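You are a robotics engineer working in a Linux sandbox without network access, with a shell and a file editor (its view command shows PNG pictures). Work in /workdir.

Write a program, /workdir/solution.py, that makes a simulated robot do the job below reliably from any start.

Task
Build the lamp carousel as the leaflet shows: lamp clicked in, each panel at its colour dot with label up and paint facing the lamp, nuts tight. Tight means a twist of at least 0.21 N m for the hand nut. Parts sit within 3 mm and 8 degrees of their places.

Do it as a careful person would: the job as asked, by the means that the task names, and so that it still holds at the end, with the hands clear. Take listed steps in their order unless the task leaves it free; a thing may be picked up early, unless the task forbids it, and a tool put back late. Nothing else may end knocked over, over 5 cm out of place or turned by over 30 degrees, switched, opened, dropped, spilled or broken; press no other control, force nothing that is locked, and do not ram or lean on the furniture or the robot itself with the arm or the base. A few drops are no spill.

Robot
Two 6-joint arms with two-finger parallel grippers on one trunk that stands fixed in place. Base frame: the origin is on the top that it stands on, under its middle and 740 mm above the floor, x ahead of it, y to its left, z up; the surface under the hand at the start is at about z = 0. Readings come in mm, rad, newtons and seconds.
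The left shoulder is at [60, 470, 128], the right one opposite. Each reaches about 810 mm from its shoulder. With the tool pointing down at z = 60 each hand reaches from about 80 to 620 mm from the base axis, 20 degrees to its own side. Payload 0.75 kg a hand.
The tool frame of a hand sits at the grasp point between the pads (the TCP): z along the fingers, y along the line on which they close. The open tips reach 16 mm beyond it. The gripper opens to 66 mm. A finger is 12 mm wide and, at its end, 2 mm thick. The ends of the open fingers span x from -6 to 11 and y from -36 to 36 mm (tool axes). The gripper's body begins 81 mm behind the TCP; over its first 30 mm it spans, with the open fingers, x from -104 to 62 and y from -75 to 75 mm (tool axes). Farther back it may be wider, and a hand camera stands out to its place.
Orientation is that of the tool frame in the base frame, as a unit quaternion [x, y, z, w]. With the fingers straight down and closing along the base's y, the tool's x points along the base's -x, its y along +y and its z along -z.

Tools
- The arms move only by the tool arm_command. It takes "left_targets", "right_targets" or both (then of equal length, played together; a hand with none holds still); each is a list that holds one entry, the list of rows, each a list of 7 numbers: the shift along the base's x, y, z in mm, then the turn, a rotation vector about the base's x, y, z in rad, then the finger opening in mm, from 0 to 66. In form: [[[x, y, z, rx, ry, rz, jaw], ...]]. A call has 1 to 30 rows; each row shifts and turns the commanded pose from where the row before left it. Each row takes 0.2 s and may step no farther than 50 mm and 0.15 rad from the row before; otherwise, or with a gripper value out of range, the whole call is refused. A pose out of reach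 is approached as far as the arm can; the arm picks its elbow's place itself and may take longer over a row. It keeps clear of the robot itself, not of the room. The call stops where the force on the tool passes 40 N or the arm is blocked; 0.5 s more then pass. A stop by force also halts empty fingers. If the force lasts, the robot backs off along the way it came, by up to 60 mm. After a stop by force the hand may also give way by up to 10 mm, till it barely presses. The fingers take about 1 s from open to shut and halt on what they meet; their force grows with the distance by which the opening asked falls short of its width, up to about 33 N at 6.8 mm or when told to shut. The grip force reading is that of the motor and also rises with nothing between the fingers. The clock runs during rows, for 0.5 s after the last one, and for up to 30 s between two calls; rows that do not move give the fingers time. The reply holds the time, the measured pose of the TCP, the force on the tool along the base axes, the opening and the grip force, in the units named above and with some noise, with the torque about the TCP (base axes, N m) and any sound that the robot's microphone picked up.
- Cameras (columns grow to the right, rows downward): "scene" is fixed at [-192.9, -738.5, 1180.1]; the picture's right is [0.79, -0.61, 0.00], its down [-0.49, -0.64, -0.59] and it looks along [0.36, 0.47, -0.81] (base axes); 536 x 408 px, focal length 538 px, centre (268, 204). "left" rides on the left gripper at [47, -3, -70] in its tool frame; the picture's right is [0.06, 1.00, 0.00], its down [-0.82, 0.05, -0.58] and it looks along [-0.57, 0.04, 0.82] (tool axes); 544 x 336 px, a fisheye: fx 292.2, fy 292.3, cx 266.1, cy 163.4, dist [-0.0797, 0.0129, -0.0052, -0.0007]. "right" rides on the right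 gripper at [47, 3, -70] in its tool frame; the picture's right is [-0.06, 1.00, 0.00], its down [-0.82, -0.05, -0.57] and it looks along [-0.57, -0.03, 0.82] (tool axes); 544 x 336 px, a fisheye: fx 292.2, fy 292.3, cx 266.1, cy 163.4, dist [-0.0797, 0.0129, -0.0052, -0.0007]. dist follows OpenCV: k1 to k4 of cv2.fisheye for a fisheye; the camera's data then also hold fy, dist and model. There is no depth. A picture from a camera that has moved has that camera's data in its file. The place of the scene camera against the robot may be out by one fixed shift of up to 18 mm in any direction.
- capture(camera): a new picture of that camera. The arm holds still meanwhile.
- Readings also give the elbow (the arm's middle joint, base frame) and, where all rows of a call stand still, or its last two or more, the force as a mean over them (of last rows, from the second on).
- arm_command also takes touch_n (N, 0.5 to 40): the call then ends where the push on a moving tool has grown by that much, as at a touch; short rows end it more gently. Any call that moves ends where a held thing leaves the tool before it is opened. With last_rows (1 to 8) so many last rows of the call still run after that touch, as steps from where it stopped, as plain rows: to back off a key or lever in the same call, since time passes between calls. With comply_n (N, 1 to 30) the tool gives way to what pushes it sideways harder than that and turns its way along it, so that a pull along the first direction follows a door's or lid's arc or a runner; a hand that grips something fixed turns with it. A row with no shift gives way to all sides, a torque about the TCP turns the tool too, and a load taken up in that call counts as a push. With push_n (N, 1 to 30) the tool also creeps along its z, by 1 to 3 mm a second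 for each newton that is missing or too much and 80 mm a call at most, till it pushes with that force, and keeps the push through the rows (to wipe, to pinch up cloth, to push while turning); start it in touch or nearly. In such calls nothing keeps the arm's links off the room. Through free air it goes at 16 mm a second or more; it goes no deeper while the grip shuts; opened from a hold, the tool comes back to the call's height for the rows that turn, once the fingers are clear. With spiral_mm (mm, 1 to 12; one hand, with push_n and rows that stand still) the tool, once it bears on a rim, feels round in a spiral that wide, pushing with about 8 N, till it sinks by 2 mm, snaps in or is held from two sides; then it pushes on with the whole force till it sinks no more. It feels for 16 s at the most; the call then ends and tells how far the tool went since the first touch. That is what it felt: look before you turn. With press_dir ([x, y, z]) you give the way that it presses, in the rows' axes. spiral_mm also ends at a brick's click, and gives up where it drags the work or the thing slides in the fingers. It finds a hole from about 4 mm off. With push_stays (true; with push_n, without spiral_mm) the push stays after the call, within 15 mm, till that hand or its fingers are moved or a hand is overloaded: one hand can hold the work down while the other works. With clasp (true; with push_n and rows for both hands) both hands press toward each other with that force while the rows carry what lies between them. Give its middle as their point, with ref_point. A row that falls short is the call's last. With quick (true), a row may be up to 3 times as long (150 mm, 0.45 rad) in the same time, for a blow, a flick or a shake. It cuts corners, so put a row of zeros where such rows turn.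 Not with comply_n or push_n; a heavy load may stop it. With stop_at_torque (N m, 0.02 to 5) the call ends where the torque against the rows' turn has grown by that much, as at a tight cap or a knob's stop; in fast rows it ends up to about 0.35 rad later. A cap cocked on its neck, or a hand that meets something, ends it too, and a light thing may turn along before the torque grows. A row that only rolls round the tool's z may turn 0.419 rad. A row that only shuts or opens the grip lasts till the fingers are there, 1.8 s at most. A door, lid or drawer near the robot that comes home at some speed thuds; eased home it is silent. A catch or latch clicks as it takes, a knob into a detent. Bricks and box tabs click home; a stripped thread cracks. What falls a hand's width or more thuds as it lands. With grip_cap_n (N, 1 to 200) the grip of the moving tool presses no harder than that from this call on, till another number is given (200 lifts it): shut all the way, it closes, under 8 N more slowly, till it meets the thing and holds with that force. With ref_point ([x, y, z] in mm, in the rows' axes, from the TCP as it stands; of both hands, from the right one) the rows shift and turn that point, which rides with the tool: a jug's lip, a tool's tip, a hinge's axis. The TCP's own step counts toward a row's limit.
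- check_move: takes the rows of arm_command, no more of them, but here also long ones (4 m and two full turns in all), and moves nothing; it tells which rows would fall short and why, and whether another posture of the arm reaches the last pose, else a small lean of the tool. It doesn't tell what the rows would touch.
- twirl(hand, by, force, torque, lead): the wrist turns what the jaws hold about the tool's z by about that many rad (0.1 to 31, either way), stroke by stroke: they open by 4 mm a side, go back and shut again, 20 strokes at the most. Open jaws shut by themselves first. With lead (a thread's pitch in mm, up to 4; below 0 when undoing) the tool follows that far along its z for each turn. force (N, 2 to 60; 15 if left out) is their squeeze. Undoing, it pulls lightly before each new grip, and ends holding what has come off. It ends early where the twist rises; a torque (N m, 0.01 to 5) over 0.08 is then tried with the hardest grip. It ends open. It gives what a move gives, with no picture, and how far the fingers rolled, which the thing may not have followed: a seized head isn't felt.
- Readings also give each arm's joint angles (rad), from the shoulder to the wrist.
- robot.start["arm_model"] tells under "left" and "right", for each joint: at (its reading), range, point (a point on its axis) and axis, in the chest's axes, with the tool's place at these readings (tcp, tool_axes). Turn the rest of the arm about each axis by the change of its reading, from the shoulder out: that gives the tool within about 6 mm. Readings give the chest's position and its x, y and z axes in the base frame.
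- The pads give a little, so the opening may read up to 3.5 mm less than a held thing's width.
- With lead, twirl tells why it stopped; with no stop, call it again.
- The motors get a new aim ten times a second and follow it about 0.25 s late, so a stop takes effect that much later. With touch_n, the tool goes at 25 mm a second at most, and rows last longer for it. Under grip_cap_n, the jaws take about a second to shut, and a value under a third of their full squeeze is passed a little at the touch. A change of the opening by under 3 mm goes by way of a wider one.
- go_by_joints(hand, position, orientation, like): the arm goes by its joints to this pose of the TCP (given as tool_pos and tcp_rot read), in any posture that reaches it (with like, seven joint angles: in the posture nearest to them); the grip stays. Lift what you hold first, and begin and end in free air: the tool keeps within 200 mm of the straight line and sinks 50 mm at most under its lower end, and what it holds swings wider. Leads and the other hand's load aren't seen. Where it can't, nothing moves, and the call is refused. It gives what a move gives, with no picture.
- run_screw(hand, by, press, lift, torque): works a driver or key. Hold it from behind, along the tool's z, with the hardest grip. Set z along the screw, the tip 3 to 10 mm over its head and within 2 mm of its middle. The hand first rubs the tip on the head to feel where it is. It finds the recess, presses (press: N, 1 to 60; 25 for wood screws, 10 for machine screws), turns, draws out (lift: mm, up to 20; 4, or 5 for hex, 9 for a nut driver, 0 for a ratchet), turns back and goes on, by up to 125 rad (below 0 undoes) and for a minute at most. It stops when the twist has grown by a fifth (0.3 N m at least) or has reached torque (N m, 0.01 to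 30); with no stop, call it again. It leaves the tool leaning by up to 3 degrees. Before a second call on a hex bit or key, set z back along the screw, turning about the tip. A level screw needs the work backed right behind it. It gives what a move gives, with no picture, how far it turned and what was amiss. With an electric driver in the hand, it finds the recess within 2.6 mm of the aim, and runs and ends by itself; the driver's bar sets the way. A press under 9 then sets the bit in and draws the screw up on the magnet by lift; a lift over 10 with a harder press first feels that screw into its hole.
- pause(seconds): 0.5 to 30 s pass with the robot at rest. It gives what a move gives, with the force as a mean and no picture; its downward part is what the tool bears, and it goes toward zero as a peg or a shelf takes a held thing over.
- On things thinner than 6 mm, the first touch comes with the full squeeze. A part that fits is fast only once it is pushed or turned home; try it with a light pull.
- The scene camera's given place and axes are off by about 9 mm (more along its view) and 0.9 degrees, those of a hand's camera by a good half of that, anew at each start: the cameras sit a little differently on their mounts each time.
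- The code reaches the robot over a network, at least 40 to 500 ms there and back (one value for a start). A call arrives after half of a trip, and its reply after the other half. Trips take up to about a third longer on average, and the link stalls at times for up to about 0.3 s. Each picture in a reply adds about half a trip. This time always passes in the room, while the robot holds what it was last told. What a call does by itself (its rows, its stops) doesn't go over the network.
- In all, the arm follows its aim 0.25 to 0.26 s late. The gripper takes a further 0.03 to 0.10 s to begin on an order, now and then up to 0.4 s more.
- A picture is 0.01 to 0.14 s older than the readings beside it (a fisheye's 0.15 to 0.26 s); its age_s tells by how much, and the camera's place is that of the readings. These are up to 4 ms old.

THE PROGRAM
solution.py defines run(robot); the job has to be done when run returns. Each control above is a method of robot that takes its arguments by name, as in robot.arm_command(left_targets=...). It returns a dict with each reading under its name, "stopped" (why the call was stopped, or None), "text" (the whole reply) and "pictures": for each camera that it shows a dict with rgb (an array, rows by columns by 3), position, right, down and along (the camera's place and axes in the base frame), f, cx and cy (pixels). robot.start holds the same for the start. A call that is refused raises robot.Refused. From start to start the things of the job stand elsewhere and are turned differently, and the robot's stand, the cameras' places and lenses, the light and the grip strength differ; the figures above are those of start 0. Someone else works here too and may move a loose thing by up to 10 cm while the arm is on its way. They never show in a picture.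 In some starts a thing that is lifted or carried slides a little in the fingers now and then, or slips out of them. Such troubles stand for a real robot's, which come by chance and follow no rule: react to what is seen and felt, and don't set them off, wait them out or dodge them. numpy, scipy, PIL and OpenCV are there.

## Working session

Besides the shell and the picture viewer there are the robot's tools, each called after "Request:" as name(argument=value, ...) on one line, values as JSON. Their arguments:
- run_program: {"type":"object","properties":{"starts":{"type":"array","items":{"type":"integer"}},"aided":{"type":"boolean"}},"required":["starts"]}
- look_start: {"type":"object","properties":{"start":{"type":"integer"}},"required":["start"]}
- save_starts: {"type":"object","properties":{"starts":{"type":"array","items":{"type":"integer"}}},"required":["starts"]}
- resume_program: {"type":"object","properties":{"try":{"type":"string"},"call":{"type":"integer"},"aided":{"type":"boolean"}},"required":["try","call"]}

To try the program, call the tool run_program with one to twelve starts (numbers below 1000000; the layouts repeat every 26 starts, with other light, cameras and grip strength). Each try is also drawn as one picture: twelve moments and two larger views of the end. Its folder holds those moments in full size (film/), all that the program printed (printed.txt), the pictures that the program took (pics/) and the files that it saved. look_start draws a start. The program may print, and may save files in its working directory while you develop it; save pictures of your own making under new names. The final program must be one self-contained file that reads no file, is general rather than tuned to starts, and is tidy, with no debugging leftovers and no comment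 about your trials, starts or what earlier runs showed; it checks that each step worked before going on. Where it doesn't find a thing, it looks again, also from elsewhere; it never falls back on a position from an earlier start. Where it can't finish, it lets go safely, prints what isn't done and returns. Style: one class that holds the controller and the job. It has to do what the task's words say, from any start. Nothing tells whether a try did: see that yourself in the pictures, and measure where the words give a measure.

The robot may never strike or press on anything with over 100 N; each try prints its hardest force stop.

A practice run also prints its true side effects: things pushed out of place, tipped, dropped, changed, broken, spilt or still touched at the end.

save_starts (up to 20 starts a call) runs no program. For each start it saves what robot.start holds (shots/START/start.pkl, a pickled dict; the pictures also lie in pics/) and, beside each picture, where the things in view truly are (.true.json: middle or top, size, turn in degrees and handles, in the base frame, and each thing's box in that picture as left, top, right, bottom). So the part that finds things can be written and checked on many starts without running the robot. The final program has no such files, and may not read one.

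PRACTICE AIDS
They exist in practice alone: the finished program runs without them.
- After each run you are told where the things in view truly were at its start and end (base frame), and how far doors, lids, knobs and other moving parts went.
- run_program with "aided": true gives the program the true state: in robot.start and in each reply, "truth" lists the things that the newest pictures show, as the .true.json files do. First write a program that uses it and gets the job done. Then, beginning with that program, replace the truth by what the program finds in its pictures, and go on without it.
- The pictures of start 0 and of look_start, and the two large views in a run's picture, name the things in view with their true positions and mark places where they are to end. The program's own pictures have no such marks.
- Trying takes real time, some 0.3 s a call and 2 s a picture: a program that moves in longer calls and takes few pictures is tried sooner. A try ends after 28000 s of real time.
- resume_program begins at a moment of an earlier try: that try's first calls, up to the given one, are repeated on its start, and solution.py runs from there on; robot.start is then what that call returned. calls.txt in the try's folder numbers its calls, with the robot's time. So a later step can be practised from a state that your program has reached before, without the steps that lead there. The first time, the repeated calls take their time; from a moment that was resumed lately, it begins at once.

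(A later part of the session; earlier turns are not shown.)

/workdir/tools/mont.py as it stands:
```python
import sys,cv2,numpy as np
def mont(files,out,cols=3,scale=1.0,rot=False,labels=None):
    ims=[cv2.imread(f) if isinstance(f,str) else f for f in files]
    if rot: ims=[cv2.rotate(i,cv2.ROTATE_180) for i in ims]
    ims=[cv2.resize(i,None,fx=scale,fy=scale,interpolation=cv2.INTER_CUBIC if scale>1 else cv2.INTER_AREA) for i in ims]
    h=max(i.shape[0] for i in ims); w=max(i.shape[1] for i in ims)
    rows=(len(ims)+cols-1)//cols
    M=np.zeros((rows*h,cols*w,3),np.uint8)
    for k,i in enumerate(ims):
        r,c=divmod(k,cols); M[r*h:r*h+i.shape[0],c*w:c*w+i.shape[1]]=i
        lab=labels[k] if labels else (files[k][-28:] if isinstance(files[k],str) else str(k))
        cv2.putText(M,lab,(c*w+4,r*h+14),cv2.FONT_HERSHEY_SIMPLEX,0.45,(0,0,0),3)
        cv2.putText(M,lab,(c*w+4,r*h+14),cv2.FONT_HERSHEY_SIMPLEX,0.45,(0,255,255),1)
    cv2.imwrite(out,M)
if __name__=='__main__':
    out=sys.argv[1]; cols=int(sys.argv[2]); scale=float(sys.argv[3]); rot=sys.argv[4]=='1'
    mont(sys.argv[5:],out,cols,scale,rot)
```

View /workdir/tmp/m.png

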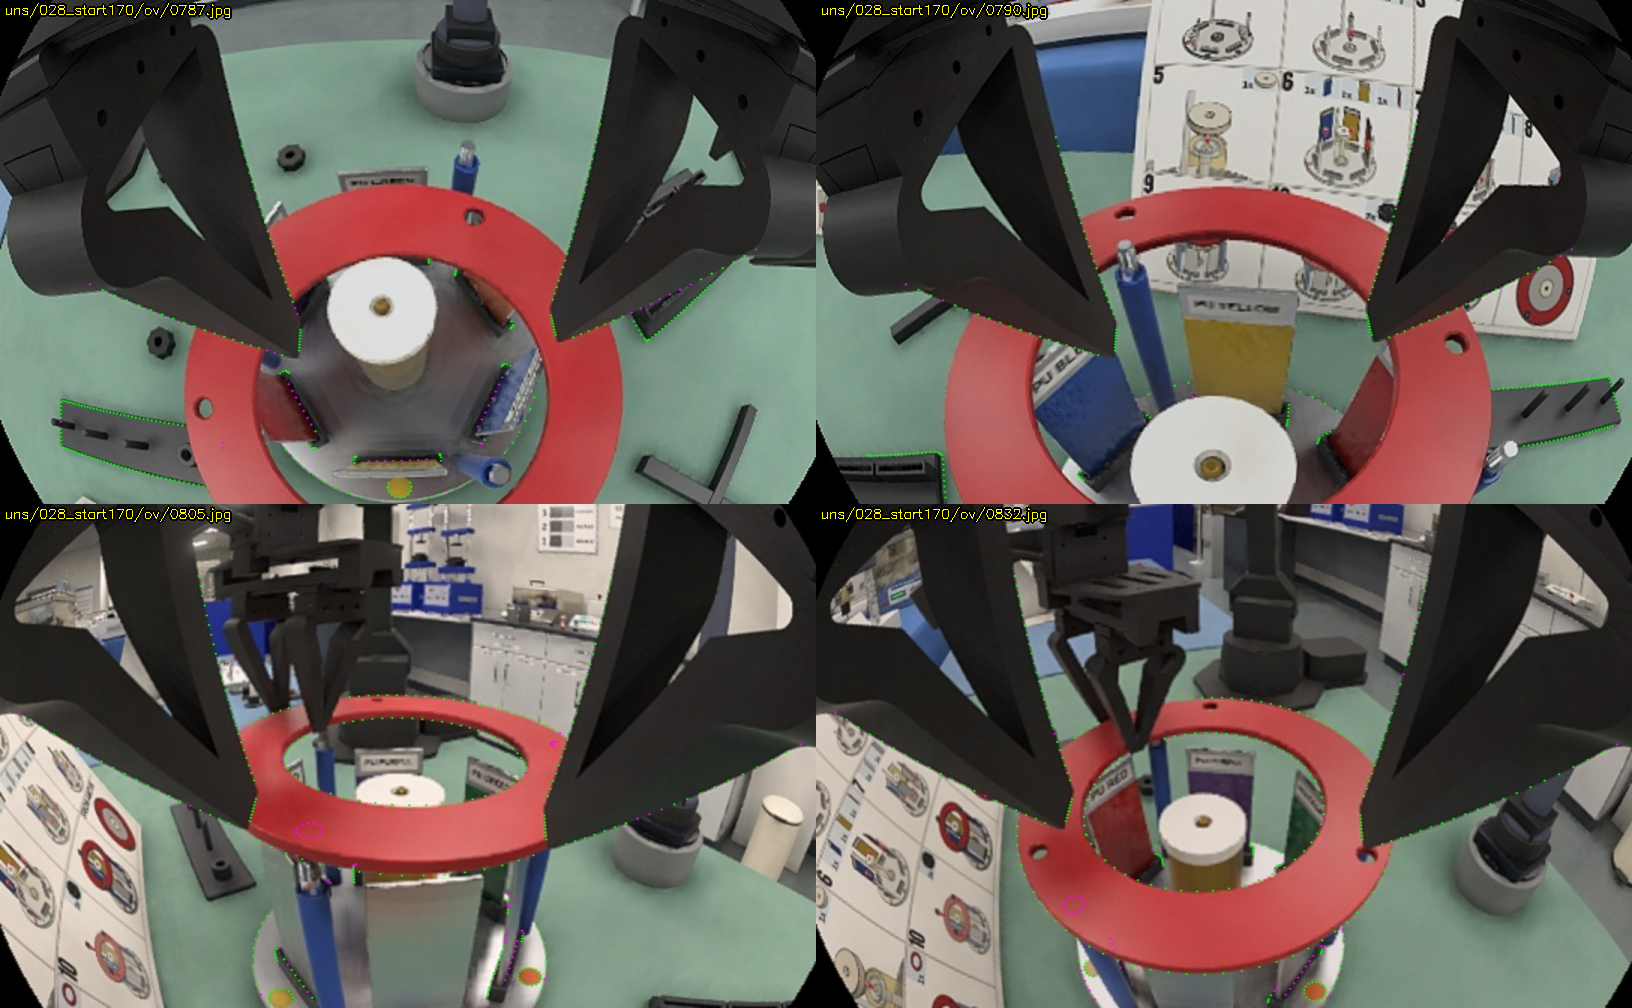

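```bash
cd /workdir; sed -n 1945,1966p runs/028_start170/dev.txt | cut -c1-220; echo ...; sed -n 2438,2508p runs/028_start170/dev.txt | grep -v sees | cut -c1-220; echo ...; sed -n 3095,3106p runs/028_start170/dev.txt | cut -c1-220
```

```text
[981 1933s cpu71] slide r [-0.2  0.  -6.5] miss [0.1 0.4 2.8]
[981 1933s cpu71] lower 12.0 [ 0.27 -0.35 14.77 -0.46 -0.02  0.25] [1.3, 3.8, 1.7]
[982 1934s cpu71] slide r [-0.1 -0.4 -7.8] miss [0.5 0.8 8.3]
[982 1934s cpu71] lower 7.0 [ 0.46 -0.98 15.33 -1.36 -0.39  0.17] [-1.3, -0.6, 10.1]
[983 1936s cpu71] slide r [-0.5 -0.8 -8.3] miss [0.6 1.3 8.7]
[983 1936s cpu71] lower 7.0 [ 0.78 -1.43 15.68 -2.07 -0.58  0.32] [-1.7, -1.7, 13.1]
[984 1938s cpu71] slide r [0.  0.  5.3] miss [-1.  -1.4 -2.7]
[984 1938s cpu71] MISHAP the ring doesn't go in
[985 1942s cpu71] travel l [230. 430. 330.] q [-0.41 -0.5   1.71  0.18  1.98  1.25] miss [ 0.1  0.2 -1. ] [-0.1 -0.1 -0.2] 
[987 1947s cpu71] travel l [120. 300. 330.] q [-1.14 -0.48  1.69 -0.07  1.97 -0.78] miss [-0.8 -0.5  0.1] [-0.   0.   0.3] 
[989 1951s cpu71] travel l [300. 180. 330.] q [-0.87  0.13  1.05 -0.    1.93  0.37] miss [ 0.1 -0.1  0.4] [ 0.  -0.  -0.2] 
[991 1957s cpu71] travel l [330. 260. 330.] q [-0.76 -0.04  1.28  0.18  1.82  1.94] miss [ 0.  -0.3 -0.4] [-0.1  0.2 -0.1] 
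[993 1963s cpu71] travel l [250. 370. 290.] q [-0.49 -0.45  1.8   0.01  1.77  0.04] miss [-0.5 -0.3 -0.3] [-0.1 -0.1  0.1] 
[994 1968s cpu71] travel r [ 230. -430.  330.] q [ 0.41 -0.5   1.7  -0.17  1.98 -1.25] miss [-0.9 -1.   0.5] [-0.2 -0.   0.1] 
[996 1973s cpu71] travel r [ 120. -300.  330.] q [ 1.14 -0.48  1.69  0.07  1.98  0.8 ] miss [-1.3  0.   2.2] [ 0.5  0.3 -0.2] 
[998 1977s cpu71] travel r [ 300. -180.  330.] q [ 0.87  0.14  1.05  0.    1.94 -0.37] miss [-0.8 -1.4  2.7] [0.1 0.6 0.2] 
[1000 1982s cpu71] travel r [ 330. -260.  330.] q [ 0.75 -0.03  1.28 -0.17  1.83 -1.93] miss [-0.7 -1.3  1.8] [-0.4 -0.2  0.4] 
[1002 1986s cpu71] EVENT (1002, 'thud', 'stopped in row 14 (right hand): the held thing left the tool; the commanded pose is now the measured one')
[1002 1986s cpu71] MISHAP the right arm stopped: stopped in row 14 (right hand): the held thing left the tool; the commanded pose is now the measured one
[1003 1988s cpu71] jaw r 12.3 -> 12.0 0.0
[1005 1992s cpu71] travel l [230. 430. 330.] q [-0.41 -0.51  1.71  0.18  1.98  1.25] miss [ 0.9 -0.1 -0.1] [-0.1  0.  -0.3] 
[1007 1997s cpu71] travel l [120. 300. 330.] q [-1.14 -0.49  1.69 -0.07  1.97 -0.79] miss [-0.  -0.2  0.3] [-0.1 -0.1  0.3] 
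...
[1210 2345s cpu88] slide r [ 0.4 -1.3 -9.5] miss [-0.5  1.5  9.6]
[1210 2345s cpu88] lower 7.0 [-1.27 -1.11 16.63  0.21  1.59  0.17] [-3.3, -3.3, 14.0]
[1211 2346s cpu88] slide r [0.  0.  4.4] miss [ 0.1 -1.3 -3.1]
[1211 2346s cpu88] MISHAP the ring doesn't go in
[1212 2351s cpu88] travel l [230. 430. 330.] q [-0.41 -0.51  1.71  0.18  1.98  1.25] miss [0.9 0.5 0.1] [ 0.  -0.1 -0.3] 
[1214 2356s cpu88] travel l [120. 300. 330.] q [-1.14 -0.48  1.69 -0.07  1.97 -0.79] miss [-1.1 -1.   0. ] [ 0.   0.  -0.1] 
[1216 2360s cpu88] travel l [300. 180. 330.] q [-0.87  0.14  1.05  0.    1.93  0.37] miss [-0.9  0.5  0.1] [-0.1 -0.1 -0.1] 
[1218 2365s cpu88] travel l [330. 260. 330.] q [-0.76 -0.04  1.28  0.18  1.82  1.94] miss [ 0.4 -0.  -0.2] [-0.   0.2 -0.2] 
[1220 2372s cpu88] travel l [250. 370. 290.] q [-0.48 -0.45  1.8   0.01  1.77  0.05] miss [ 0.1  0.4 -0.4] [-0.1 -0.1  0.3] 
[1221 2376s cpu88] travel r [ 230. -430.  330.] q [ 0.41 -0.5   1.71 -0.17  1.98 -1.25] miss [-1.1  0.4  1.7] [-0.5  0.  -0.3] 
[1223 2381s cpu88] travel r [ 120. -300.  330.] q [ 1.15 -0.48  1.69  0.08  1.97  0.8 ] miss [-1.4  1.6  1. ] [-0.   0.1 -0.3] 
[1225 2385s cpu88] travel r [ 300. -180.  330.] q [ 0.87  0.14  1.06  0.01  1.93 -0.37] miss [0.2 0.1 3.2] [-0.6  0.4  0.1] 
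[1227 2390s cpu88] travel r [ 330. -260.  330.] q [ 0.75 -0.03  1.29 -0.16  1.82 -1.94] miss [-1.3 -0.2  3.6] [-0.6 -0.4 -0.2] 
[1229 2397s cpu88] travel r [ 250. -370.  290.] q [ 0.48 -0.44  1.8   0.01  1.77 -0.04] miss [-0.4 -0.   2. ] [-0.2  0.4 -0. ] 
[1229 2397s cpu88]   l no view of base
[1229 2397s cpu88] confirm base Y.YYYYYY
[1229 2397s cpu88]   l no view of lamp rack
[1229 2397s cpu88]   l no view of lamp rack
[1229 2397s cpu88]   l no view of lamp rack
[1229 2397s cpu88]   r no view of lamp rack
[1229 2397s cpu88]   r no view of lamp rack
[1229 2397s cpu88]   r no view of lamp rack
[1229 2397s cpu88] confirm lamp rack ..Y.Y...
[1229 2397s cpu88]   r no view of panel rack
[1229 2397s cpu88]   r no view of panel rack
[1229 2397s cpu88]   r no view of panel rack
[1229 2397s cpu88] confirm panel rack YYYYY...
[1229 2397s cpu89]   l no view of nut
[1229 2397s cpu89]   r no view of nut
[1229 2397s cpu89]   r no view of nut
[1229 2397s cpu89] confirm nut YY.Y.Y.Y
[1229 2397s cpu89]   l no view of nut
[1229 2397s cpu89]   l no view of nut
[1229 2397s cpu89]   l no view of nut
[1229 2397s cpu89]   r no view of nut
[1229 2397s cpu89]   r no view of nut
[1229 2397s cpu89]   r no view of nut
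[1229 2397s cpu89]   r no view of nut
[1229 2397s cpu89] confirm nut ..Y.....
[1229 2397s cpu89]   l no view of nut
[1229 2397s cpu89]   l no view of nut
[1229 2397s cpu89]   l no view of nut
[1229 2397s cpu89]   r no view of nut
[1229 2397s cpu89]   r no view of nut
[1229 2397s cpu89]   r no view of nut
[1229 2397s cpu89]   r no view of nut
[1229 2397s cpu89] confirm nut .Y......
[1230 2402s cpu89] EVENT (1230, None, 'stopped in row 14 (right hand): the held thing left the tool; the commanded pose is now the measured one')
[1230 2402s cpu89] MISHAP the right arm stopped: stopped in row 14 (right hand): the held thing left the tool; the commanded pose is now the measured one
[1231 2403s cpu89] jaw r 12.0 -> 12.2 0.1
...
[1491 2878s cpu109] travel l [209.  14. 267.] q [-1.27  0.24  1.15  0.06  1.45 -0.18] miss [-0.1 -0.7 -0.4] [-0.1  0.1 -0.1] 
[1492 2878s cpu109]   l sees base n89 sh0.13 sur0.2 [-0.3 -0.2  0. ] [-0.  0.  0.] sg [1.1 1.1 0.8] [0.2 0.2 0.2]
[1492 2878s cpu109]   l sees base n89 sh0.32 sur4.5 [-0.  10.8 -0.3] [ 0.1 -0.   0.1] sg [1.1 1.1 0.8] [0.2 0.2 0.2]
[1492 2878s cpu109] MISHAP the base isn't where it was
[1493 2884s cpu109] travel l [230. 430. 330.] q [-0.42 -0.51  1.71  0.18  1.98  1.25] miss [-0.5 -1.6 -0.6] [-0.2 -0.1  0.1] 
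[1495 2889s cpu109] travel l [120. 300. 330.] q [-1.14 -0.49  1.69 -0.07  1.97 -0.79] miss [-0.4 -0.8  0.1] [-0.1 -0.   0. ] 
[1497 2893s cpu109] travel l [300. 180. 330.] q [-0.87  0.14  1.05  0.    1.93  0.37] miss [-1.2  0.1 -0.5] [-0.  -0.1 -0.1] 
[1499 2899s cpu109] travel l [330. 260. 330.] q [-0.75 -0.04  1.28  0.18  1.82  1.94] miss [ 0.7  0.5 -0.5] [-0.   0.2 -0.1] 
[1501 2905s cpu109] travel l [250. 370. 290.] q [-0.49 -0.45  1.8   0.01  1.77  0.04] miss [-0.3 -0.1  0.2] [-0.1 -0.  -0.1] 
[1502 2908s cpu109] EVENT (1502, 'thud', 'stopped in row 9 (right hand): the held thing left the tool; the commanded pose is now the measured one')
[1502 2908s cpu109] MISHAP the right arm stopped: stopped in row 9 (right hand): the held thing left the tool; the commanded pose is now the measured one
[1503 2909s cpu109] jaw r 12.1 -> 11.9 0.1
```

```bash
cd /workdir; sed -n 142,460p runs/028_start170/dev.txt | grep -v -E "sees (panel|lamp) rack|sees (narrow|wide|lid|nut|ring)|no view|confirm" | cut -c1-200
```

```text
[24 67s cpu7] === lamp right merit 1.0 lean 0 final [  0.   0. 101.]
[25 71s cpu7] travel l [250. 370. 290.] q [-0.49 -0.45  1.8   0.01  1.77  0.04] miss [-0.1 -0.2  0.1] [-0.4  0.2 -0. ] 
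[26 75s cpu7] travel r [ 379. -218.  162.] q [0.67 0.18 1.57 0.   1.37 0.06] miss [0.5 0.6 0.9] [ 0.2 -0.   0.1] 
[27 75s cpu7]   r sees lamp n100 sh0.78 sur1.2 [ 0.3 -0.5  0.1] [ 0.1 -0.1 -0. ] sg [0.6 0.6 0.9] [0.9 0.9 0.1]
[28 77s cpu7] slide r [  1.3  -1.5 -22.5] miss [ 0.2 -0.4  0.1]
[29 79s cpu7] slide r [ -0.2   0.4 -15.1] miss [-0.2  0.4  0.1]
[30 80s cpu7] slide r [ 0.2 -0.4 -7.1] miss [ 0.1 -0.2 -0.2]
[31 82s cpu7] jaw r 0.0 -> 12.6 31.8
[32 84s cpu7] slide r [ 0.  0. 26.] miss [-0.1 -0.3 -0.3]
[33 84s cpu7]   r sees lamp n85 sh0.59 sur0.3 [ 0.3  0.4 -0.3] [ 0.2 -0.  -0. ] sg [1.5 1.3 1.1] [0.7 0.7 1.7]
[33 84s cpu7]   r sees lamp n85 sh0.59 sur0.2 [ 0.6  0.6 -1.1] [ 0.2  0.1 -0. ] sg [1.5 1.3 1.1] [0.7 0.7 1.7]
[34 88s cpu7] travel r [281. -60. 153.] q [ 1.08  0.39  1.29  0.    1.44 -0.06] miss [-0.4  0.3  0.2] [-0.  -0.  -0.1] 
[35 88s cpu7]   r sees base n189 sh0.90 sur1.2 [ 0.7 -0.3  0.4] [-0.   0.1 -0. ] sg [1.2 1.1 0.9] [0.2 0.2 0.2]
[35 88s cpu7]   r sees lamp n85 sh0.66 sur0.3 [ 0.  -0.  -0.1] [ 0.  0. -0.] sg [0.5 0.3 0.8] [0.2 0.2 1.7]
[35 88s cpu7]   r sees lamp n85 sh0.70 sur0.3 [ 0.4  0.2 -1.2] [-0.   0.2 -0. ] sg [0.5 0.3 0.8] [0.2 0.2 1.7]
[36 95s cpu8] travel l [153.  15. 108.] q [-1.62  0.26  1.8   0.8   0.93 -1.59] miss [ 0.1  0.5 -0.1] [ 0.2 -0.1 -0.1] 
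[37 95s cpu8]   l sees base n276 sh0.69 sur5.7 [-0.7 -0.3  0.7] [ 0.   0.5 -0. ] sg [1.8 1.6 1.4] [0.2 0.3 0.3]
[37 95s cpu8]   l sees base n276 sh0.69 sur5.4 [-0.7 -0.2  0.7] [ 0.   0.5 -0. ] sg [1.8 1.6 1.4] [0.2 0.3 0.3]
[39 107s cpu9] travel l [370.  79. 137.] q [-0.6   0.54  1.31 -0.85  1.44  1.88] miss [-0.3  0.4 -0.2] [0.  0.2 0. ] 
[40 107s cpu9]   l sees base n296 sh0.75 sur1.0 [ 1.  -0.2 -0.2] [ 0.1 -0.   0.1] sg [1.4 1.1 1.1] [0.2 0.2 0.3]
[40 107s cpu9]   l sees lamp n107 sh0.87 sur4.0 [-0.7 -0.2  0.4] [-0.4  0.1 -0. ] sg [0.6 0.5 0.8] [0.2 0.3 1.7]
[41 109s cpu9] slide r [ 1.7  1.2 -4.5] miss [-0.6 -0.1  0.3]
[42 109s cpu9]   r sees base n187 sh0.86 sur0.6 [-0.1 -0.1  0.2] [-0.1  0.   0. ] sg [0.4 0.4 0.4] [0.1 0.1 0.1]
[42 109s cpu9]   r sees lamp n85 sh0.72 sur0.6 [ 0.  -0.1  0. ] [-0.1 -0.   0. ] sg [0.5 0.3 0.4] [0.2 0.2 1.7]
[43 109s cpu9]   l sees base n292 sh0.77 sur0.3 [0.1 0.  0. ] [0. 0. 0.] sg [0.3 0.3 0.3] [0.1 0.1 0.1]
[43 109s cpu9]   l sees lamp n107 sh0.85 sur3.0 [-0.2 -0.3 -0. ] [-0.2  0.  -0. ] sg [0.4 0.3 0.4] [0.2 0.2 1.7]
[44 112s cpu9] slide r [ 0.4  0.2 -2.1] miss [-0.2 -0.2 -0.6]
[45 114s cpu9] slide r [ 0.2  0.2 -5.4] miss [-0.5 -0.3  0.2]
[45 114s cpu9] lower 11.0 [-0.61  0.01 11.2  -0.41  0.12 -0.01] [0.1, 0.0, 1.3]
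[46 115s cpu9] slide r [ 0.5  0.3 -5.2] miss [ 0.5 -0.4  0.1]
[46 115s cpu9] lower 6.0 [ 0.19 -0.62  6.11 -0.52  0.01  0.06] [-0.8, 0.4, 1.4]
[47 117s cpu9] slide r [-0.5  0.3 -6.1] miss [ 0.4 -0.3  1.2]
[47 117s cpu9] lower 0 [ 0.21 -0.53  1.21 -0.4  -0.1   0.06] [-0.3, -0.5, 3.8]
[48 117s cpu9]   r sees base n178 sh0.85 sur0.7 [-0.2 -0.1  0.1] [-0.1  0.1  0. ] sg [0.5 0.5 0.5] [0.1 0.1 0.1]
[48 117s cpu9]   r sees lamp n76 sh0.81 sur0.4 [ 0.3  0.1 -0. ] [-0.  -0.2  0. ] sg [0.9 0.6 0.8] [0.3 0.3 1.7]
[49 117s cpu9]   l sees base n273 sh0.74 sur0.4 [0.1 0.  0. ] [0. 0. 0.] sg [0.2 0.2 0.2] [0.1 0.1 0.1]
[49 117s cpu9]   l sees lamp n85 sh0.81 sur1.9 [ 0.2 -0.  -0.8] [-0.1  0.1 -0. ] sg [0.5 0.4 0.6] [0.2 0.2 1.7]
[49 117s cpu9] down? [ 0.51 -0.04  0.32 -0.37 -0.17  0.07]
[53 123s cpu9] MISHAP the lamp didn't click
[54 127s cpu9] travel l [230. 430. 330.] q [-0.41 -0.5   1.71  0.17  1.97  1.26] miss [-0.6  0.4 -0. ] [ 0.2 -0.2  0. ] 
[56 132s cpu10] travel l [120. 300. 330.] q [-1.14 -0.49  1.69 -0.07  1.97 -0.79] miss [-1.1  0.2  0.5] [-0.1  0.  -0. ] 
[58 136s cpu10] travel l [300. 180. 330.] q [-0.87  0.13  1.05  0.    1.93  0.37] miss [-0.1  0.8  0. ] [-0.1 -0.  -0.3] 
[60 142s cpu10] travel l [330. 260. 330.] q [-0.75 -0.04  1.29  0.17  1.82  1.94] miss [ 0.3 -0.3  0.2] [-0.1 -0.  -0.2] 
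[62 148s cpu10] travel l [250. 370. 290.] q [-0.48 -0.45  1.8   0.01  1.76  0.04] miss [-0.8  0.2  0.2] [-0.2  0.  -0.1] 
[63 153s cpu10] EVENT (63, 'pop', None)
[63 153s cpu10] travel r [ 230. -430.  330.] q [ 0.41 -0.5   1.7  -0.18  1.98 -1.25] miss [-0.7 -0.8 -0.5] [0.2 0.2 0.2] 
[65 158s cpu10] travel r [ 120. -300.  330.] q [ 1.15 -0.48  1.69  0.07  1.98  0.81] miss [-1.1  0.5  1. ] [0.1 0.1 0. ] 
[67 162s cpu10] travel r [ 300. -180.  330.] q [ 0.88  0.14  1.05  0.01  1.94 -0.37] miss [-0.9 -0.1  1.5] [-0.1  0.2  0.1] 
[69 167s cpu10] travel r [ 330. -260.  330.] q [ 0.76 -0.04  1.28 -0.17  1.82 -1.93] miss [-0.7 -0.5 -0.2] [ 0.1 -0.   0.2] 
[71 174s cpu10] travel r [ 250. -370.  290.] q [ 0.48 -0.45  1.8   0.01  1.77 -0.05] miss [-0.3 -0.6  0.5] [-0. -0. -0.] 
[71 174s cpu10]   l sees base n325 sh0.83 sur0.4 [-0.1  0.6 -0.2] [ 0.  0. -0.] sg [2.1 1.4 1.8] [0.2 0.2 0.2]
[71 174s cpu10]   l sees base n180 sh0.73 sur0.8 [0.4 0.9 0.1] [ 0.  -0.   0.1] sg [1.5 1.3 1.1] [0.2 0.2 0.2]
[71 174s cpu10]   l sees base n128 sh0.75 sur0.7 [-0.3  0.4  0.1] [-0.   0.1  0. ] sg [1.6 1.3 1.2] [0.2 0.2 0.2]
[71 174s cpu10]   r sees base n251 sh0.81 sur1.4 [-0.1 -1.1 -1.6] [-0.1  0.1 -0. ] sg [1.8 1.4 1.5] [0.2 0.2 0.2]
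[71 174s cpu10]   r sees base n27 sh0.87 sur0.5 [-0.8  0.1 -0.2] [ 0.   0.1 -0. ] sg [1.5 1.5 1.3] [0.2 0.2 0.2]
[71 174s cpu10]   r sees base n240 sh0.81 sur1.1 [ 0.7 -0.6 -0.2] [-0.1 -0.  -0.1] sg [1.4 1.3 0.9] [0.2 0.2 0.2]
[71 174s cpu10]   r sees base n115 sh0.83 sur0.4 [-0.5 -0.4  0.1] [-0.   0.   0.1] sg [1.4 1.3 1. ] [0.2 0.2 0.2]
[72 182s cpu11] travel r [282. -61. 153.] q [1.07 0.38 1.29 0.   1.44 0.73] miss [-0.2  0.3  0.2] [ 0.1  0.1 -0. ] 
[73 182s cpu11]   r sees base n193 sh0.92 sur1.6 [ 0.3 -0.6  0. ] [ 0.   0.1 -0.1] sg [1.  1.  0.8] [0.2 0.2 0.2]
[73 182s cpu11]   r sees lamp n85 sh0.38 sur2.7 [-0.3  0.2 -0. ] [ 0.1  0.2 -0. ] sg [0.4 0.3 0.4] [0.1 0.2 1.7]
[73 182s cpu11]   r sees lamp n85 sh0.60 sur4.5 [ 3.5  3.6 -3.1] [ 1.9 -1.4 -0.2] sg [0.4 0.3 0.4] [0.1 0.2 1.7]
[74 188s cpu11] travel l [360.  64.  79.] q [-0.64  0.47  1.67 -1.03  1.    1.9 ] miss [ 0.2  0.4 -0.4] [-0.1  0.  -0.1] 
[75 188s cpu11]   l sees left n104 sh0.79 sur0.1 [-0.  0.  0.] [-0.  0.  0.] sg [0.1 0.1 0.1] [0.1 0.1 0.1]
[75 188s cpu11]   l sees base n286 sh0.64 sur1.4 [ 0.4 -0.2  0.1] [ 0.2 -0.1  0. ] sg [1.1 1.  1. ] [0.2 0.2 0.2]
[75 188s cpu11]   l sees base n286 sh0.65 sur1.2 [ 0.4 -0.2  0.1] [ 0.2 -0.1  0. ] sg [1.1 1.  1. ] [0.2 0.2 0.2]
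[75 188s cpu11]   l sees lamp n98 sh0.32 sur5.7 [ 1.2  0.5 -2.9] [-0.  -0.1  0. ] sg [0.7 0.5 1.5] [0.2 0.3 1.8]
[75 188s cpu11]   l sees lamp n98 sh0.87 sur7.1 [4.5 1.5 5.6] [ 1.2 -3.8  0.1] sg [0.7 0.5 1.5] [0.2 0.3 1.8]
[77 200s cpu12] travel l [145.   2. 173.] q [-1.55  0.39  1.27  0.41  1.46 -1.57] miss [ 0.  -0.  -0.3] [-0.   0.2  0.1] 
[78 200s cpu12]   l sees base n318 sh0.84 sur2.2 [-0.4 -0.4  0. ] [ 0.   0.3 -0.1] sg [1.  1.1 1. ] [0.2 0.2 0.2]
[78 200s cpu12]   l sees lamp n94 sh0.68 sur1.3 [0.6 1.  0.2] [ 0.5 -0.3 -0. ] sg [0.6 1.3 0.5] [0.7 0.3 1.9]
[78 200s cpu12]   l sees lamp n94 sh0.68 sur0.6 [ 2.1  0.9 -0.6] [ 0.3 -1.3 -0. ] sg [0.6 1.3 0.5] [0.7 0.3 1.9]
[79 202s cpu12] travel r [284. -60. 143.] q [1.04 0.45 1.22 0.07 1.53 0.69] miss [ 0.1 -0.6  0.3] [-0.1 -0.1  0.1] 
[80 202s cpu12]   r sees base n198 sh0.88 sur0.9 [-0.2 -0.2  0.1] [ 0.   0.1 -0. ] sg [0.6 0.6 0.6] [0.2 0.2 0.2]
[80 202s cpu12]   r sees lamp n77 sh0.75 sur3.4 [-0.5 -0.7 -0. ] [-0.2  0.3  0. ] sg [0.5 0.5 0.4] [0.2 0.2 1.9]
[81 202s cpu12]   l sees base n312 sh0.84 sur0.7 [-0.1 -0.1 -0. ] [-0.   0.1 -0. ] sg [0.3 0.3 0.3] [0.1 0.1 0.1]
[81 202s cpu12]   l sees lamp n93 sh0.65 sur1.2 [0.3 0.2 0.1] [-0.  -0.1  0. ] sg [0.5 0.4 0.5] [0.2 0.2 1.9]
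[81 202s cpu12]   l sees lamp n93 sh0.66 sur2.6 [ 3.2  0.1 -0.8] [-0.1 -1.5  0. ] sg [0.5 0.4 0.5] [0.2 0.2 1.9]
[82 205s cpu12] slide r [ 0.   0.4 -1.7] miss [ 0.5 -0.1  0.4]
[83 207s cpu12] slide r [-0.5  0.1 -0.4] miss [-0.2  0.8  0.2]
[84 209s cpu12] slide r [ 0.2 -0.8 -0.2] miss [-0.3 -0.3 -0.6]
[85 210s cpu12] slide r [0.3 0.3 0.6] miss [0.6 0.  0.1]
[86 212s cpu12] slide r [-0.6 -0.  -0.1] miss [-0.6 -0.8 -1.3]
[87 213s cpu12] slide r [ 0.6  0.8 -4.7] miss [0.  1.1 1.1]
[87 213s cpu12] lower 11.0 [-0.22  1.08 12.11  0.17  0.14 -0.09] [1.7, 1.6, 0.3]
[88 215s cpu12] slide r [-0.  -1.1 -6.1] miss [0.2 0.1 0. ]
[88 215s cpu12] lower 6.0 [0.2  0.11 6.03 0.07 0.12 0.03] [0.7, 2.3, 1.0]
[89 216s cpu12] slide r [-0.2 -0.1 -6. ] miss [0.2 0.5 1.3]
[89 216s cpu12] lower 0 [ 0.03  0.62  1.31  0.31  0.11 -0.09] [0.6, 1.2, 4.0]
[90 216s cpu12]   r sees base n186 sh0.88 sur0.4 [-0.1  0.2 -0. ] [0.1 0.1 0. ] sg [0.6 0.6 0.5] [0.1 0.2 0.1]
[90 216s cpu13]   r sees lamp n72 sh0.75 sur1.2 [ 0.5 -0.2 -0.1] [-0.  -0.3  0. ] sg [0.9 0.6 0.8] [0.2 0.3 1.9]
[91 216s cpu13]   l sees base n300 sh0.84 sur1.2 [0.  0.1 0. ] [ 0.   0.1 -0. ] sg [0.3 0.3 0.3] [0.1 0.1 0.1]
[91 216s cpu13]   l sees lamp n74 sh0.69 sur2.0 [ 0.3  0.3 -0.6] [-0.1 -0.   0. ] sg [0.5 0.4 0.7] [0.2 0.2 1.9]
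[91 216s cpu13]   l sees lamp n74 sh0.71 sur0.4 [ 0.9  0.4 -1.4] [-0.1 -0.1  0. ] sg [0.5 0.4 0.7] [0.2 0.2 1.9]
[91 216s cpu13] down? [ 0.6   0.64  0.53  0.3  -0.23 -0.01]
[95 223s cpu13] MISHAP the lamp didn't click
[96 230s cpu13] travel l [230. 430. 330.] q [-0.42 -0.5   1.71  0.19  1.98  1.25] miss [-1.   0.2 -0.7] [-0.1  0.4 -0.1] 
[98 234s cpu13] travel l [120. 300. 330.] q [-1.14 -0.49  1.7  -0.07  1.97 -0.78] miss [-0.9 -0.2  0.3] [ 0.1 -0.   0.4] 
[100 239s cpu13] travel l [300. 180. 330.] q [-0.87  0.13  1.06 -0.    1.93  0.38] miss [ 0.4 -0.1  0.5] [ 0.  -0.1  0.1] 
[102 244s cpu13] travel l [330. 260. 330.] q [-0.75 -0.04  1.29  0.18  1.82  1.95] miss [ 0.2 -0.4 -0.5] [-0.1  0.1  0.2] 
[104 250s cpu13] travel l [250. 370. 290.] q [-0.48 -0.45  1.81  0.    1.76  0.04] miss [ 0.2 -0.4  0.2] [-0.1 -0.1 -0. ] 
[106 259s cpu13] EVENT (105, 'pop', None)
[106 259s cpu13] travel r [ 230. -430.  330.] q [ 0.41 -0.5   1.7  -0.17  1.98 -1.25] miss [-1.  -1.  -0.1] [-0.2  0.2 -0.4] 
[108 264s cpu13] travel r [ 120. -300.  330.] q [ 1.15 -0.48  1.69  0.07  1.98  0.8 ] miss [-1.   0.4  0.5] [ 0.  -0.1 -0.1] 
[110 268s cpu13] travel r [ 300. -180.  330.] q [ 0.87  0.14  1.05  0.    1.93 -0.36] miss [0.4 0.2 0.6] [0.  0.1 0.2] 
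[112 274s cpu13] travel r [ 330. -260.  330.] q [ 0.75 -0.03  1.27 -0.17  1.83 -1.94] miss [0.4 0.1 0. ] [-0.2 -0.1  0. ] 
[114 280s cpu13] travel r [ 250. -370.  290.] q [ 0.48 -0.45  1.8   0.    1.77 -0.05] miss [-0.3 -0.4 -0.2] [ 0.1 -0.3 -0.3] 
[114 280s cpu13]   l sees base n325 sh0.82 sur0.5 [0.1 0.4 0.2] [-0.  -0.  -0.1] sg [2.  1.3 1.7] [0.2 0.2 0.2]
[114 280s cpu13]   l sees base n213 sh0.72 sur0.1 [ 0.2  0.1 -0.1] [-0. -0.  0.] sg [1.5 1.3 1.1] [0.2 0.2 0.2]
[114 280s cpu14]   l sees base n126 sh0.72 sur0.7 [0.1 0.5 0. ] [0.  0.1 0. ] sg [1.5 1.2 1.2] [0.2 0.2 0.2]
[114 280s cpu14]   r sees base n253 sh0.81 sur0.5 [ 0.6 -0.6 -0.6] [-0.   0.  -0.1] sg [1.7 1.3 1.4] [0.2 0.2 0.2]
[114 280s cpu14]   r sees base n27 sh0.88 sur0.4 [-0.9  0.  -0.3] [0.  0.1 0. ] sg [1.5 1.4 1.2] [0.2 0.2 0.2]
[114 280s cpu14]   r sees base n256 sh0.84 sur0.8 [ 0.6 -0.5  0.1] [-0.1 -0.  -0.1] sg [1.3 1.3 0.9] [0.2 0.2 0.2]
[114 280s cpu14]   r sees base n116 sh0.82 sur0.3 [-0.4 -0.1  0.2] [-0.   0.   0.1] sg [1.4 1.2 1. ] [0.2 0.2 0.2]
[115 288s cpu15] travel r [280. -58. 151.] q [ 1.11  0.45  1.19 -0.07  1.55 -0.81] miss [-0.3 -0.3 -0.9] [ 0.  -0.1 -0. ] 
[116 288s cpu15]   r sees base n189 sh0.88 sur0.6 [-0.1 -0.   0.2] [-0.1 -0.1 -0. ] sg [0.9 0.9 0.8] [0.2 0.2 0.2]
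[116 288s cpu15]   r sees lamp n75 sh0.46 sur1.5 [ 0.  -0.2 -0.1] [ 0.1  0.  -0. ] sg [0.4 0.3 0.5] [0.1 0.2 1.9]
[116 288s cpu15]   r sees lamp n75 sh0.69 sur2.3 [-6.3 -3.7 -0.1] [-2.1  3.8  0.2] sg [0.4 0.3 0.5] [0.1 0.2 1.9]
[117 294s cpu15] travel l [372.  53.  98.] q [-0.66  0.6   1.3  -0.79  1.31  1.83] miss [-0.7  0.1 -0.9] [-0.2  0.1  0.1] 
[118 294s cpu15]   l sees base n299 sh0.76 sur0.9 [-0.1 -0.1 -0.3] [ 0.1  0.  -0. ] sg [1.  0.9 0.9] [0.2 0.2 0.2]
[118 294s cpu15]   l sees lamp n89 sh0.84 sur4.6 [-0.5  0.3  1.5] [-0.1  0.2  0. ] sg [0.7 0.5 1.4] [0.2 0.3 2. ]
[119 296s cpu15] travel r [280. -59. 143.] q [ 1.08  0.41  1.28 -0.02  1.45 -0.83] miss [ 0.7 -0.5  0. ] [0.1 0.3 0.2] 
[120 298s cpu15] slide r [-1.   0.8 -0. ] miss [0.6 0.8 1.5]
[121 298s cpu15]   r sees base n185 sh0.83 sur0.3 [-0.1  0.2  0.1] [-0. -0. -0.] sg [0.6 0.6 0.5] [0.2 0.2 0.1]
[121 298s cpu15]   r sees lamp n83 sh0.70 sur0.4 [-0.  -0.1 -0. ] [-0. -0. -0.] sg [0.4 0.3 0.4] [0.1 0.2 2. ]
[121 298s cpu15]   r sees lamp n83 sh0.70 sur0.4 [-1.8 -1.1 -1.1] [-0.7  1.2  0. ] sg [0.4 0.3 0.4] [0.1 0.2 2. ]
[122 298s cpu15]   l sees base n294 sh0.75 sur0.6 [ 0.1  0.  -0.1] [ 0.1  0.  -0. ] sg [0.3 0.3 0.3] [0.1 0.1 0.1]
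[122 298s cpu15]   l sees lamp n88 sh0.90 sur1.2 [-0.   0.2  0. ] [-0.1  0.1 -0. ] sg [0.5 0.4 0.5] [0.2 0.2 2. ]
[123 301s cpu15] slide r [-0.2 -0.9 -3.2] miss [-0.4 -0.8 -0.6]
[124 303s cpu15] slide r [0.4 0.8 0.6] miss [ 0.5 -0.2  0.3]
[125 304s cpu15] slide r [-0.5  0.2 -0.3] miss [ 0.  -0.6 -0.4]
[126 306s cpu15] slide r [-0.   0.6  0.4] miss [0.4 0.5 1.4]
[127 307s cpu15] slide r [-0.4 -0.5 -1.4] miss [-0.5 -1.1 -1.4]
[128 309s cpu15] slide r [ 0.5  1.1 -4.6] miss [-0.1 -0.1  0.4]
[128 309s cpu15] lower 11.0 [-0.09  0.05 11.44 -0.37 -0.13 -0.01] [1.7, 3.9, -0.2]
[129 310s cpu15] slide r [ 0.1  0.1 -5.4] miss [0.4 0.1 1.2]
[129 310s cpu15] lower 6.0 [ 0.17 -0.46  7.23 -0.46 -0.34 -0.01] [1.7, 3.3, 0.4]
[130 312s cpu15] EVENT (130, 'snap', None)
[130 312s cpu15] slide r [-0.4 -0.  -7.2] miss [0.4 0.1 0.5]
[130 312s cpu15] lower 0 [ 0.23 -0.51  0.53 -0.56 -0.56 -0.06] [3.3, 2.5, 2.5]
[131 312s cpu15]   r sees base n172 sh0.81 sur0.6 [-0.2  0.   0.1] [-0.1 -0.   0. ] sg [0.6 0.6 0.5] [0.2 0.2 0.1]
[131 312s cpu15]   r sees lamp n75 sh0.76 sur0.5 [-0.1  0.3 -0.1] [ 0.1  0.  -0. ] sg [0.9 0.6 0.8] [0.2 0.3 2. ]
[132 312s cpu15]   l sees base n273 sh0.75 sur2.0 [ 0.2 -0.1 -0. ] [ 0.  0. -0.] sg [0.2 0.2 0.2] [0.1 0.1 0.1]
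[132 312s cpu15]   l sees lamp n66 sh0.91 sur0.7 [-0.3 -0.2 -0. ] [-0.1  0.1  0. ] sg [0.5 0.4 0.6] [0.2 0.2 2. ]
[132 312s cpu15] down? [-0.09 -0.29  0.26 -0.42 -0.53 -0.08]
[133 315s cpu15] jaw r 24.0 -> 24.6 0.1
[134 317s cpu15] slide r [-0.5  0.6 35. ] miss [-0.6 -0.3 -0.7]
[135 317s cpu15]   l sees base n273 sh0.74 sur1.3 [ 0.2 -0.1 -0. ] [ 0. -0. -0.] sg [0.3 0.3 0.3] [0.1 0.1 0.1]
[135 317s cpu15]   l sees lamp n99 sh0.88 sur1.6 [-0.7  0.   0.1] [-0.3 -0.4  0. ] sg [0.6 0.6 0.6] [0.6 1.1 0.9]
[135 317s cpu15] left 0 [-0.6   0.03  0.08 -0.31 -0.39 -0.  ]
[135 317s cpu15] TRUE lamp [] est [280.9 -61.5  16.1]
[135 317s cpu15] === narrow tube right merit 0.98 lean 8 final [ -0.   0. 100.]
```

```bash
cd /workdir; sed -n 1438,1466p runs/028_start170/dev.txt | cut -c1-200; R=runs/028_start170/ov; ls $R | awk -F. '$1>970 && $1<1004' | tr '\n' ' '; python3 tools/mont.py tmp/m.png 3 0.5 0 $R/0801.jpg $R/0995.jpg $R/1001.jpg $R/1222.jpg $R/1226.jpg $R/1228.jpg
```

```text
[737 1496s cpu51] === ring left merit 0.84 lean 0 final [-22.  -82.1   2. ]
[738 1500s cpu51] travel r [ 250. -370.  290.] q [ 0.49 -0.45  1.8  -0.    1.77 -0.04] miss [0.8 0.7 0.5] [ 0.2  0.1 -0.1] 
[739 1504s cpu52] travel l [428. 137.  71.] q [-0.73  0.55  1.29  0.    1.28 -0.63] miss [ 0.1 -0.5 -0.3] [0.1 0.  0.1] 
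[740 1504s cpu52]   l sees ring n88 sh0.89 sur3.6 [ 0.3 -0.1 -0. ] [-0.1  0.1  0.3] sg [0.9 0.8 0.8] [0.2 0.2 0.2]
[741 1506s cpu52] slide l [  0.7   0.9 -23.1] miss [-0.3  0.2 -0.4]
[742 1508s cpu52] slide l [  0.3  -0.2 -14.6] miss [ 0.1  0.5 -0.1]
[743 1509s cpu52] slide l [-0.1 -0.5 -6.9] miss [-0.1 -0.2  0.3]
[744 1511s cpu52] jaw l 0.0 -> 36.9 32.3
[745 1512s cpu52] slide l [ 0.  0. 12.] miss [-1.   0.1 -1.5]
[746 1512s cpu52]   l sees ring n47 sh0.83 sur7.7 [-1.   0.6 -0.8] [ 0.4 -0.1  1.1] sg [1.2 0.4 1.3] [0.7 0.7 0.6]
[748 1522s cpu52] travel l [217.  -5. 178.] q [-1.2   0.53  0.98 -0.    1.63  1.08] miss [20.6  6.8  4.2] [ 0.9  1.5 -3.7] 
[749 1522s cpu52]   l sees base n17 sh0.94 sur0.7 [-0.  -0.5  0.3] [-0.1 -0.1 -0.1] sg [0.9 0.9 0.8] [0.2 0.2 0.2]
[749 1522s cpu52]   l sees ring n45 sh0.09 sur1.4 [-0.2 -0.1 -0.1] [ 0.   0.1 -0. ] sg [0.3 0.2 0.4] [0.2 0.2 0.1]
[749 1522s cpu52]   l sees ring n45 sh0.61 sur8.9 [-0.1  1.  -2.9] [ 0.1  4.8 -0. ] sg [0.3 0.2 0.4] [0.2 0.2 0.1]
[750 1527s cpu52] travel r [ 309. -198.  240.] q [ 0.67 -0.16  1.76  0.32  1.24 -0.9 ] miss [0.  0.  0.2] [ 0. -0. -0.] 
[751 1529s cpu52] jaw r 66.0 -> 65.9 0.1
[752 1529s cpu52]   r sees base n81 sh0.94 sur1.2 [0.6 0.  0.4] [-0.1 -0.1  0. ] sg [1.1 1.  0.8] [0.2 0.2 0.2]
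[752 1529s cpu52]   r sees ring n130 sh0.82 sur64.7 [-2.  -0.4 -7.9] [-4.8 -2.3  1.8] sg [0.9 0.7 1.5] [0.6 0.5 0.4]
[752 1529s cpu52]   r sees ring n130 sh0.83 sur33.3 [-2.4 -0.4 -8.2] [-5.1 -2.2  1.4] sg [0.9 0.7 1.5] [0.6 0.5 0.4]
[752 1529s cpu52]   r sees ring n130 sh0.83 sur66.1 [-2.1 -0.4 -8. ] [-4.9 -2.3  1.9] sg [0.9 0.7 1.5] [0.6 0.5 0.4]
[752 1529s cpu52]   r sees ring n130 sh0.82 sur31.4 [-2.5 -0.4 -8.3] [-5.1 -2.2  0.5] sg [0.9 0.7 1.5] [0.6 0.5 0.4]
[752 1529s cpu52]   r sees ring n130 sh0.82 sur62.7 [-1.9 -0.4 -7.8] [-4.8 -2.3  1.8] sg [0.9 0.7 1.5] [0.6 0.5 0.4]
[752 1529s cpu52]   r sees ring n130 sh0.84 sur1.3 [-2.6 -0.5 -8.3] [-5.2 -2.1  2. ] sg [0.9 0.7 1.5] [0.6 0.5 0.4]
[753 1534s cpu53] travel r [ 376. -136.  215.] q [ 0.66  0.4   1.09  0.36  1.7  -1.79] miss [-0.1 -0.1 -0.5] [ 0.3  0.1 -0.1] 
[754 1534s cpu53]   r sees base n93 sh0.72 sur0.5 [0.1 0.2 0.2] [ 0.  -0.1 -0. ] sg [1.  1.  0.8] [0.2 0.2 0.2]
[754 1534s cpu53]   r sees ring n122 sh0.89 sur10.2 [ 0.4 -0.1  0.3] [-0.3 -0.3 -0.5] sg [0.7 0.6 0.7] [0.2 0.2 0.2]
[755 1536s cpu53] EVENT (755, None, 'stopped in row 6 (left hand): the held thing left the tool; the commanded pose is now the measured one')
[755 1536s cpu53] MISHAP the left arm stopped: stopped in row 6 (left hand): the held thing left the tool; the commanded pose is now the measured one
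[756 1538s cpu53] jaw l 12.0 -> 11.7 0.1
0971.jpg 0972.jpg 0976.jpg 0977.jpg 0986.jpg 0988.jpg 0990.jpg 0992.jpg 0995.jpg 0997.jpg 0999.jpg 1001.jpg 
```

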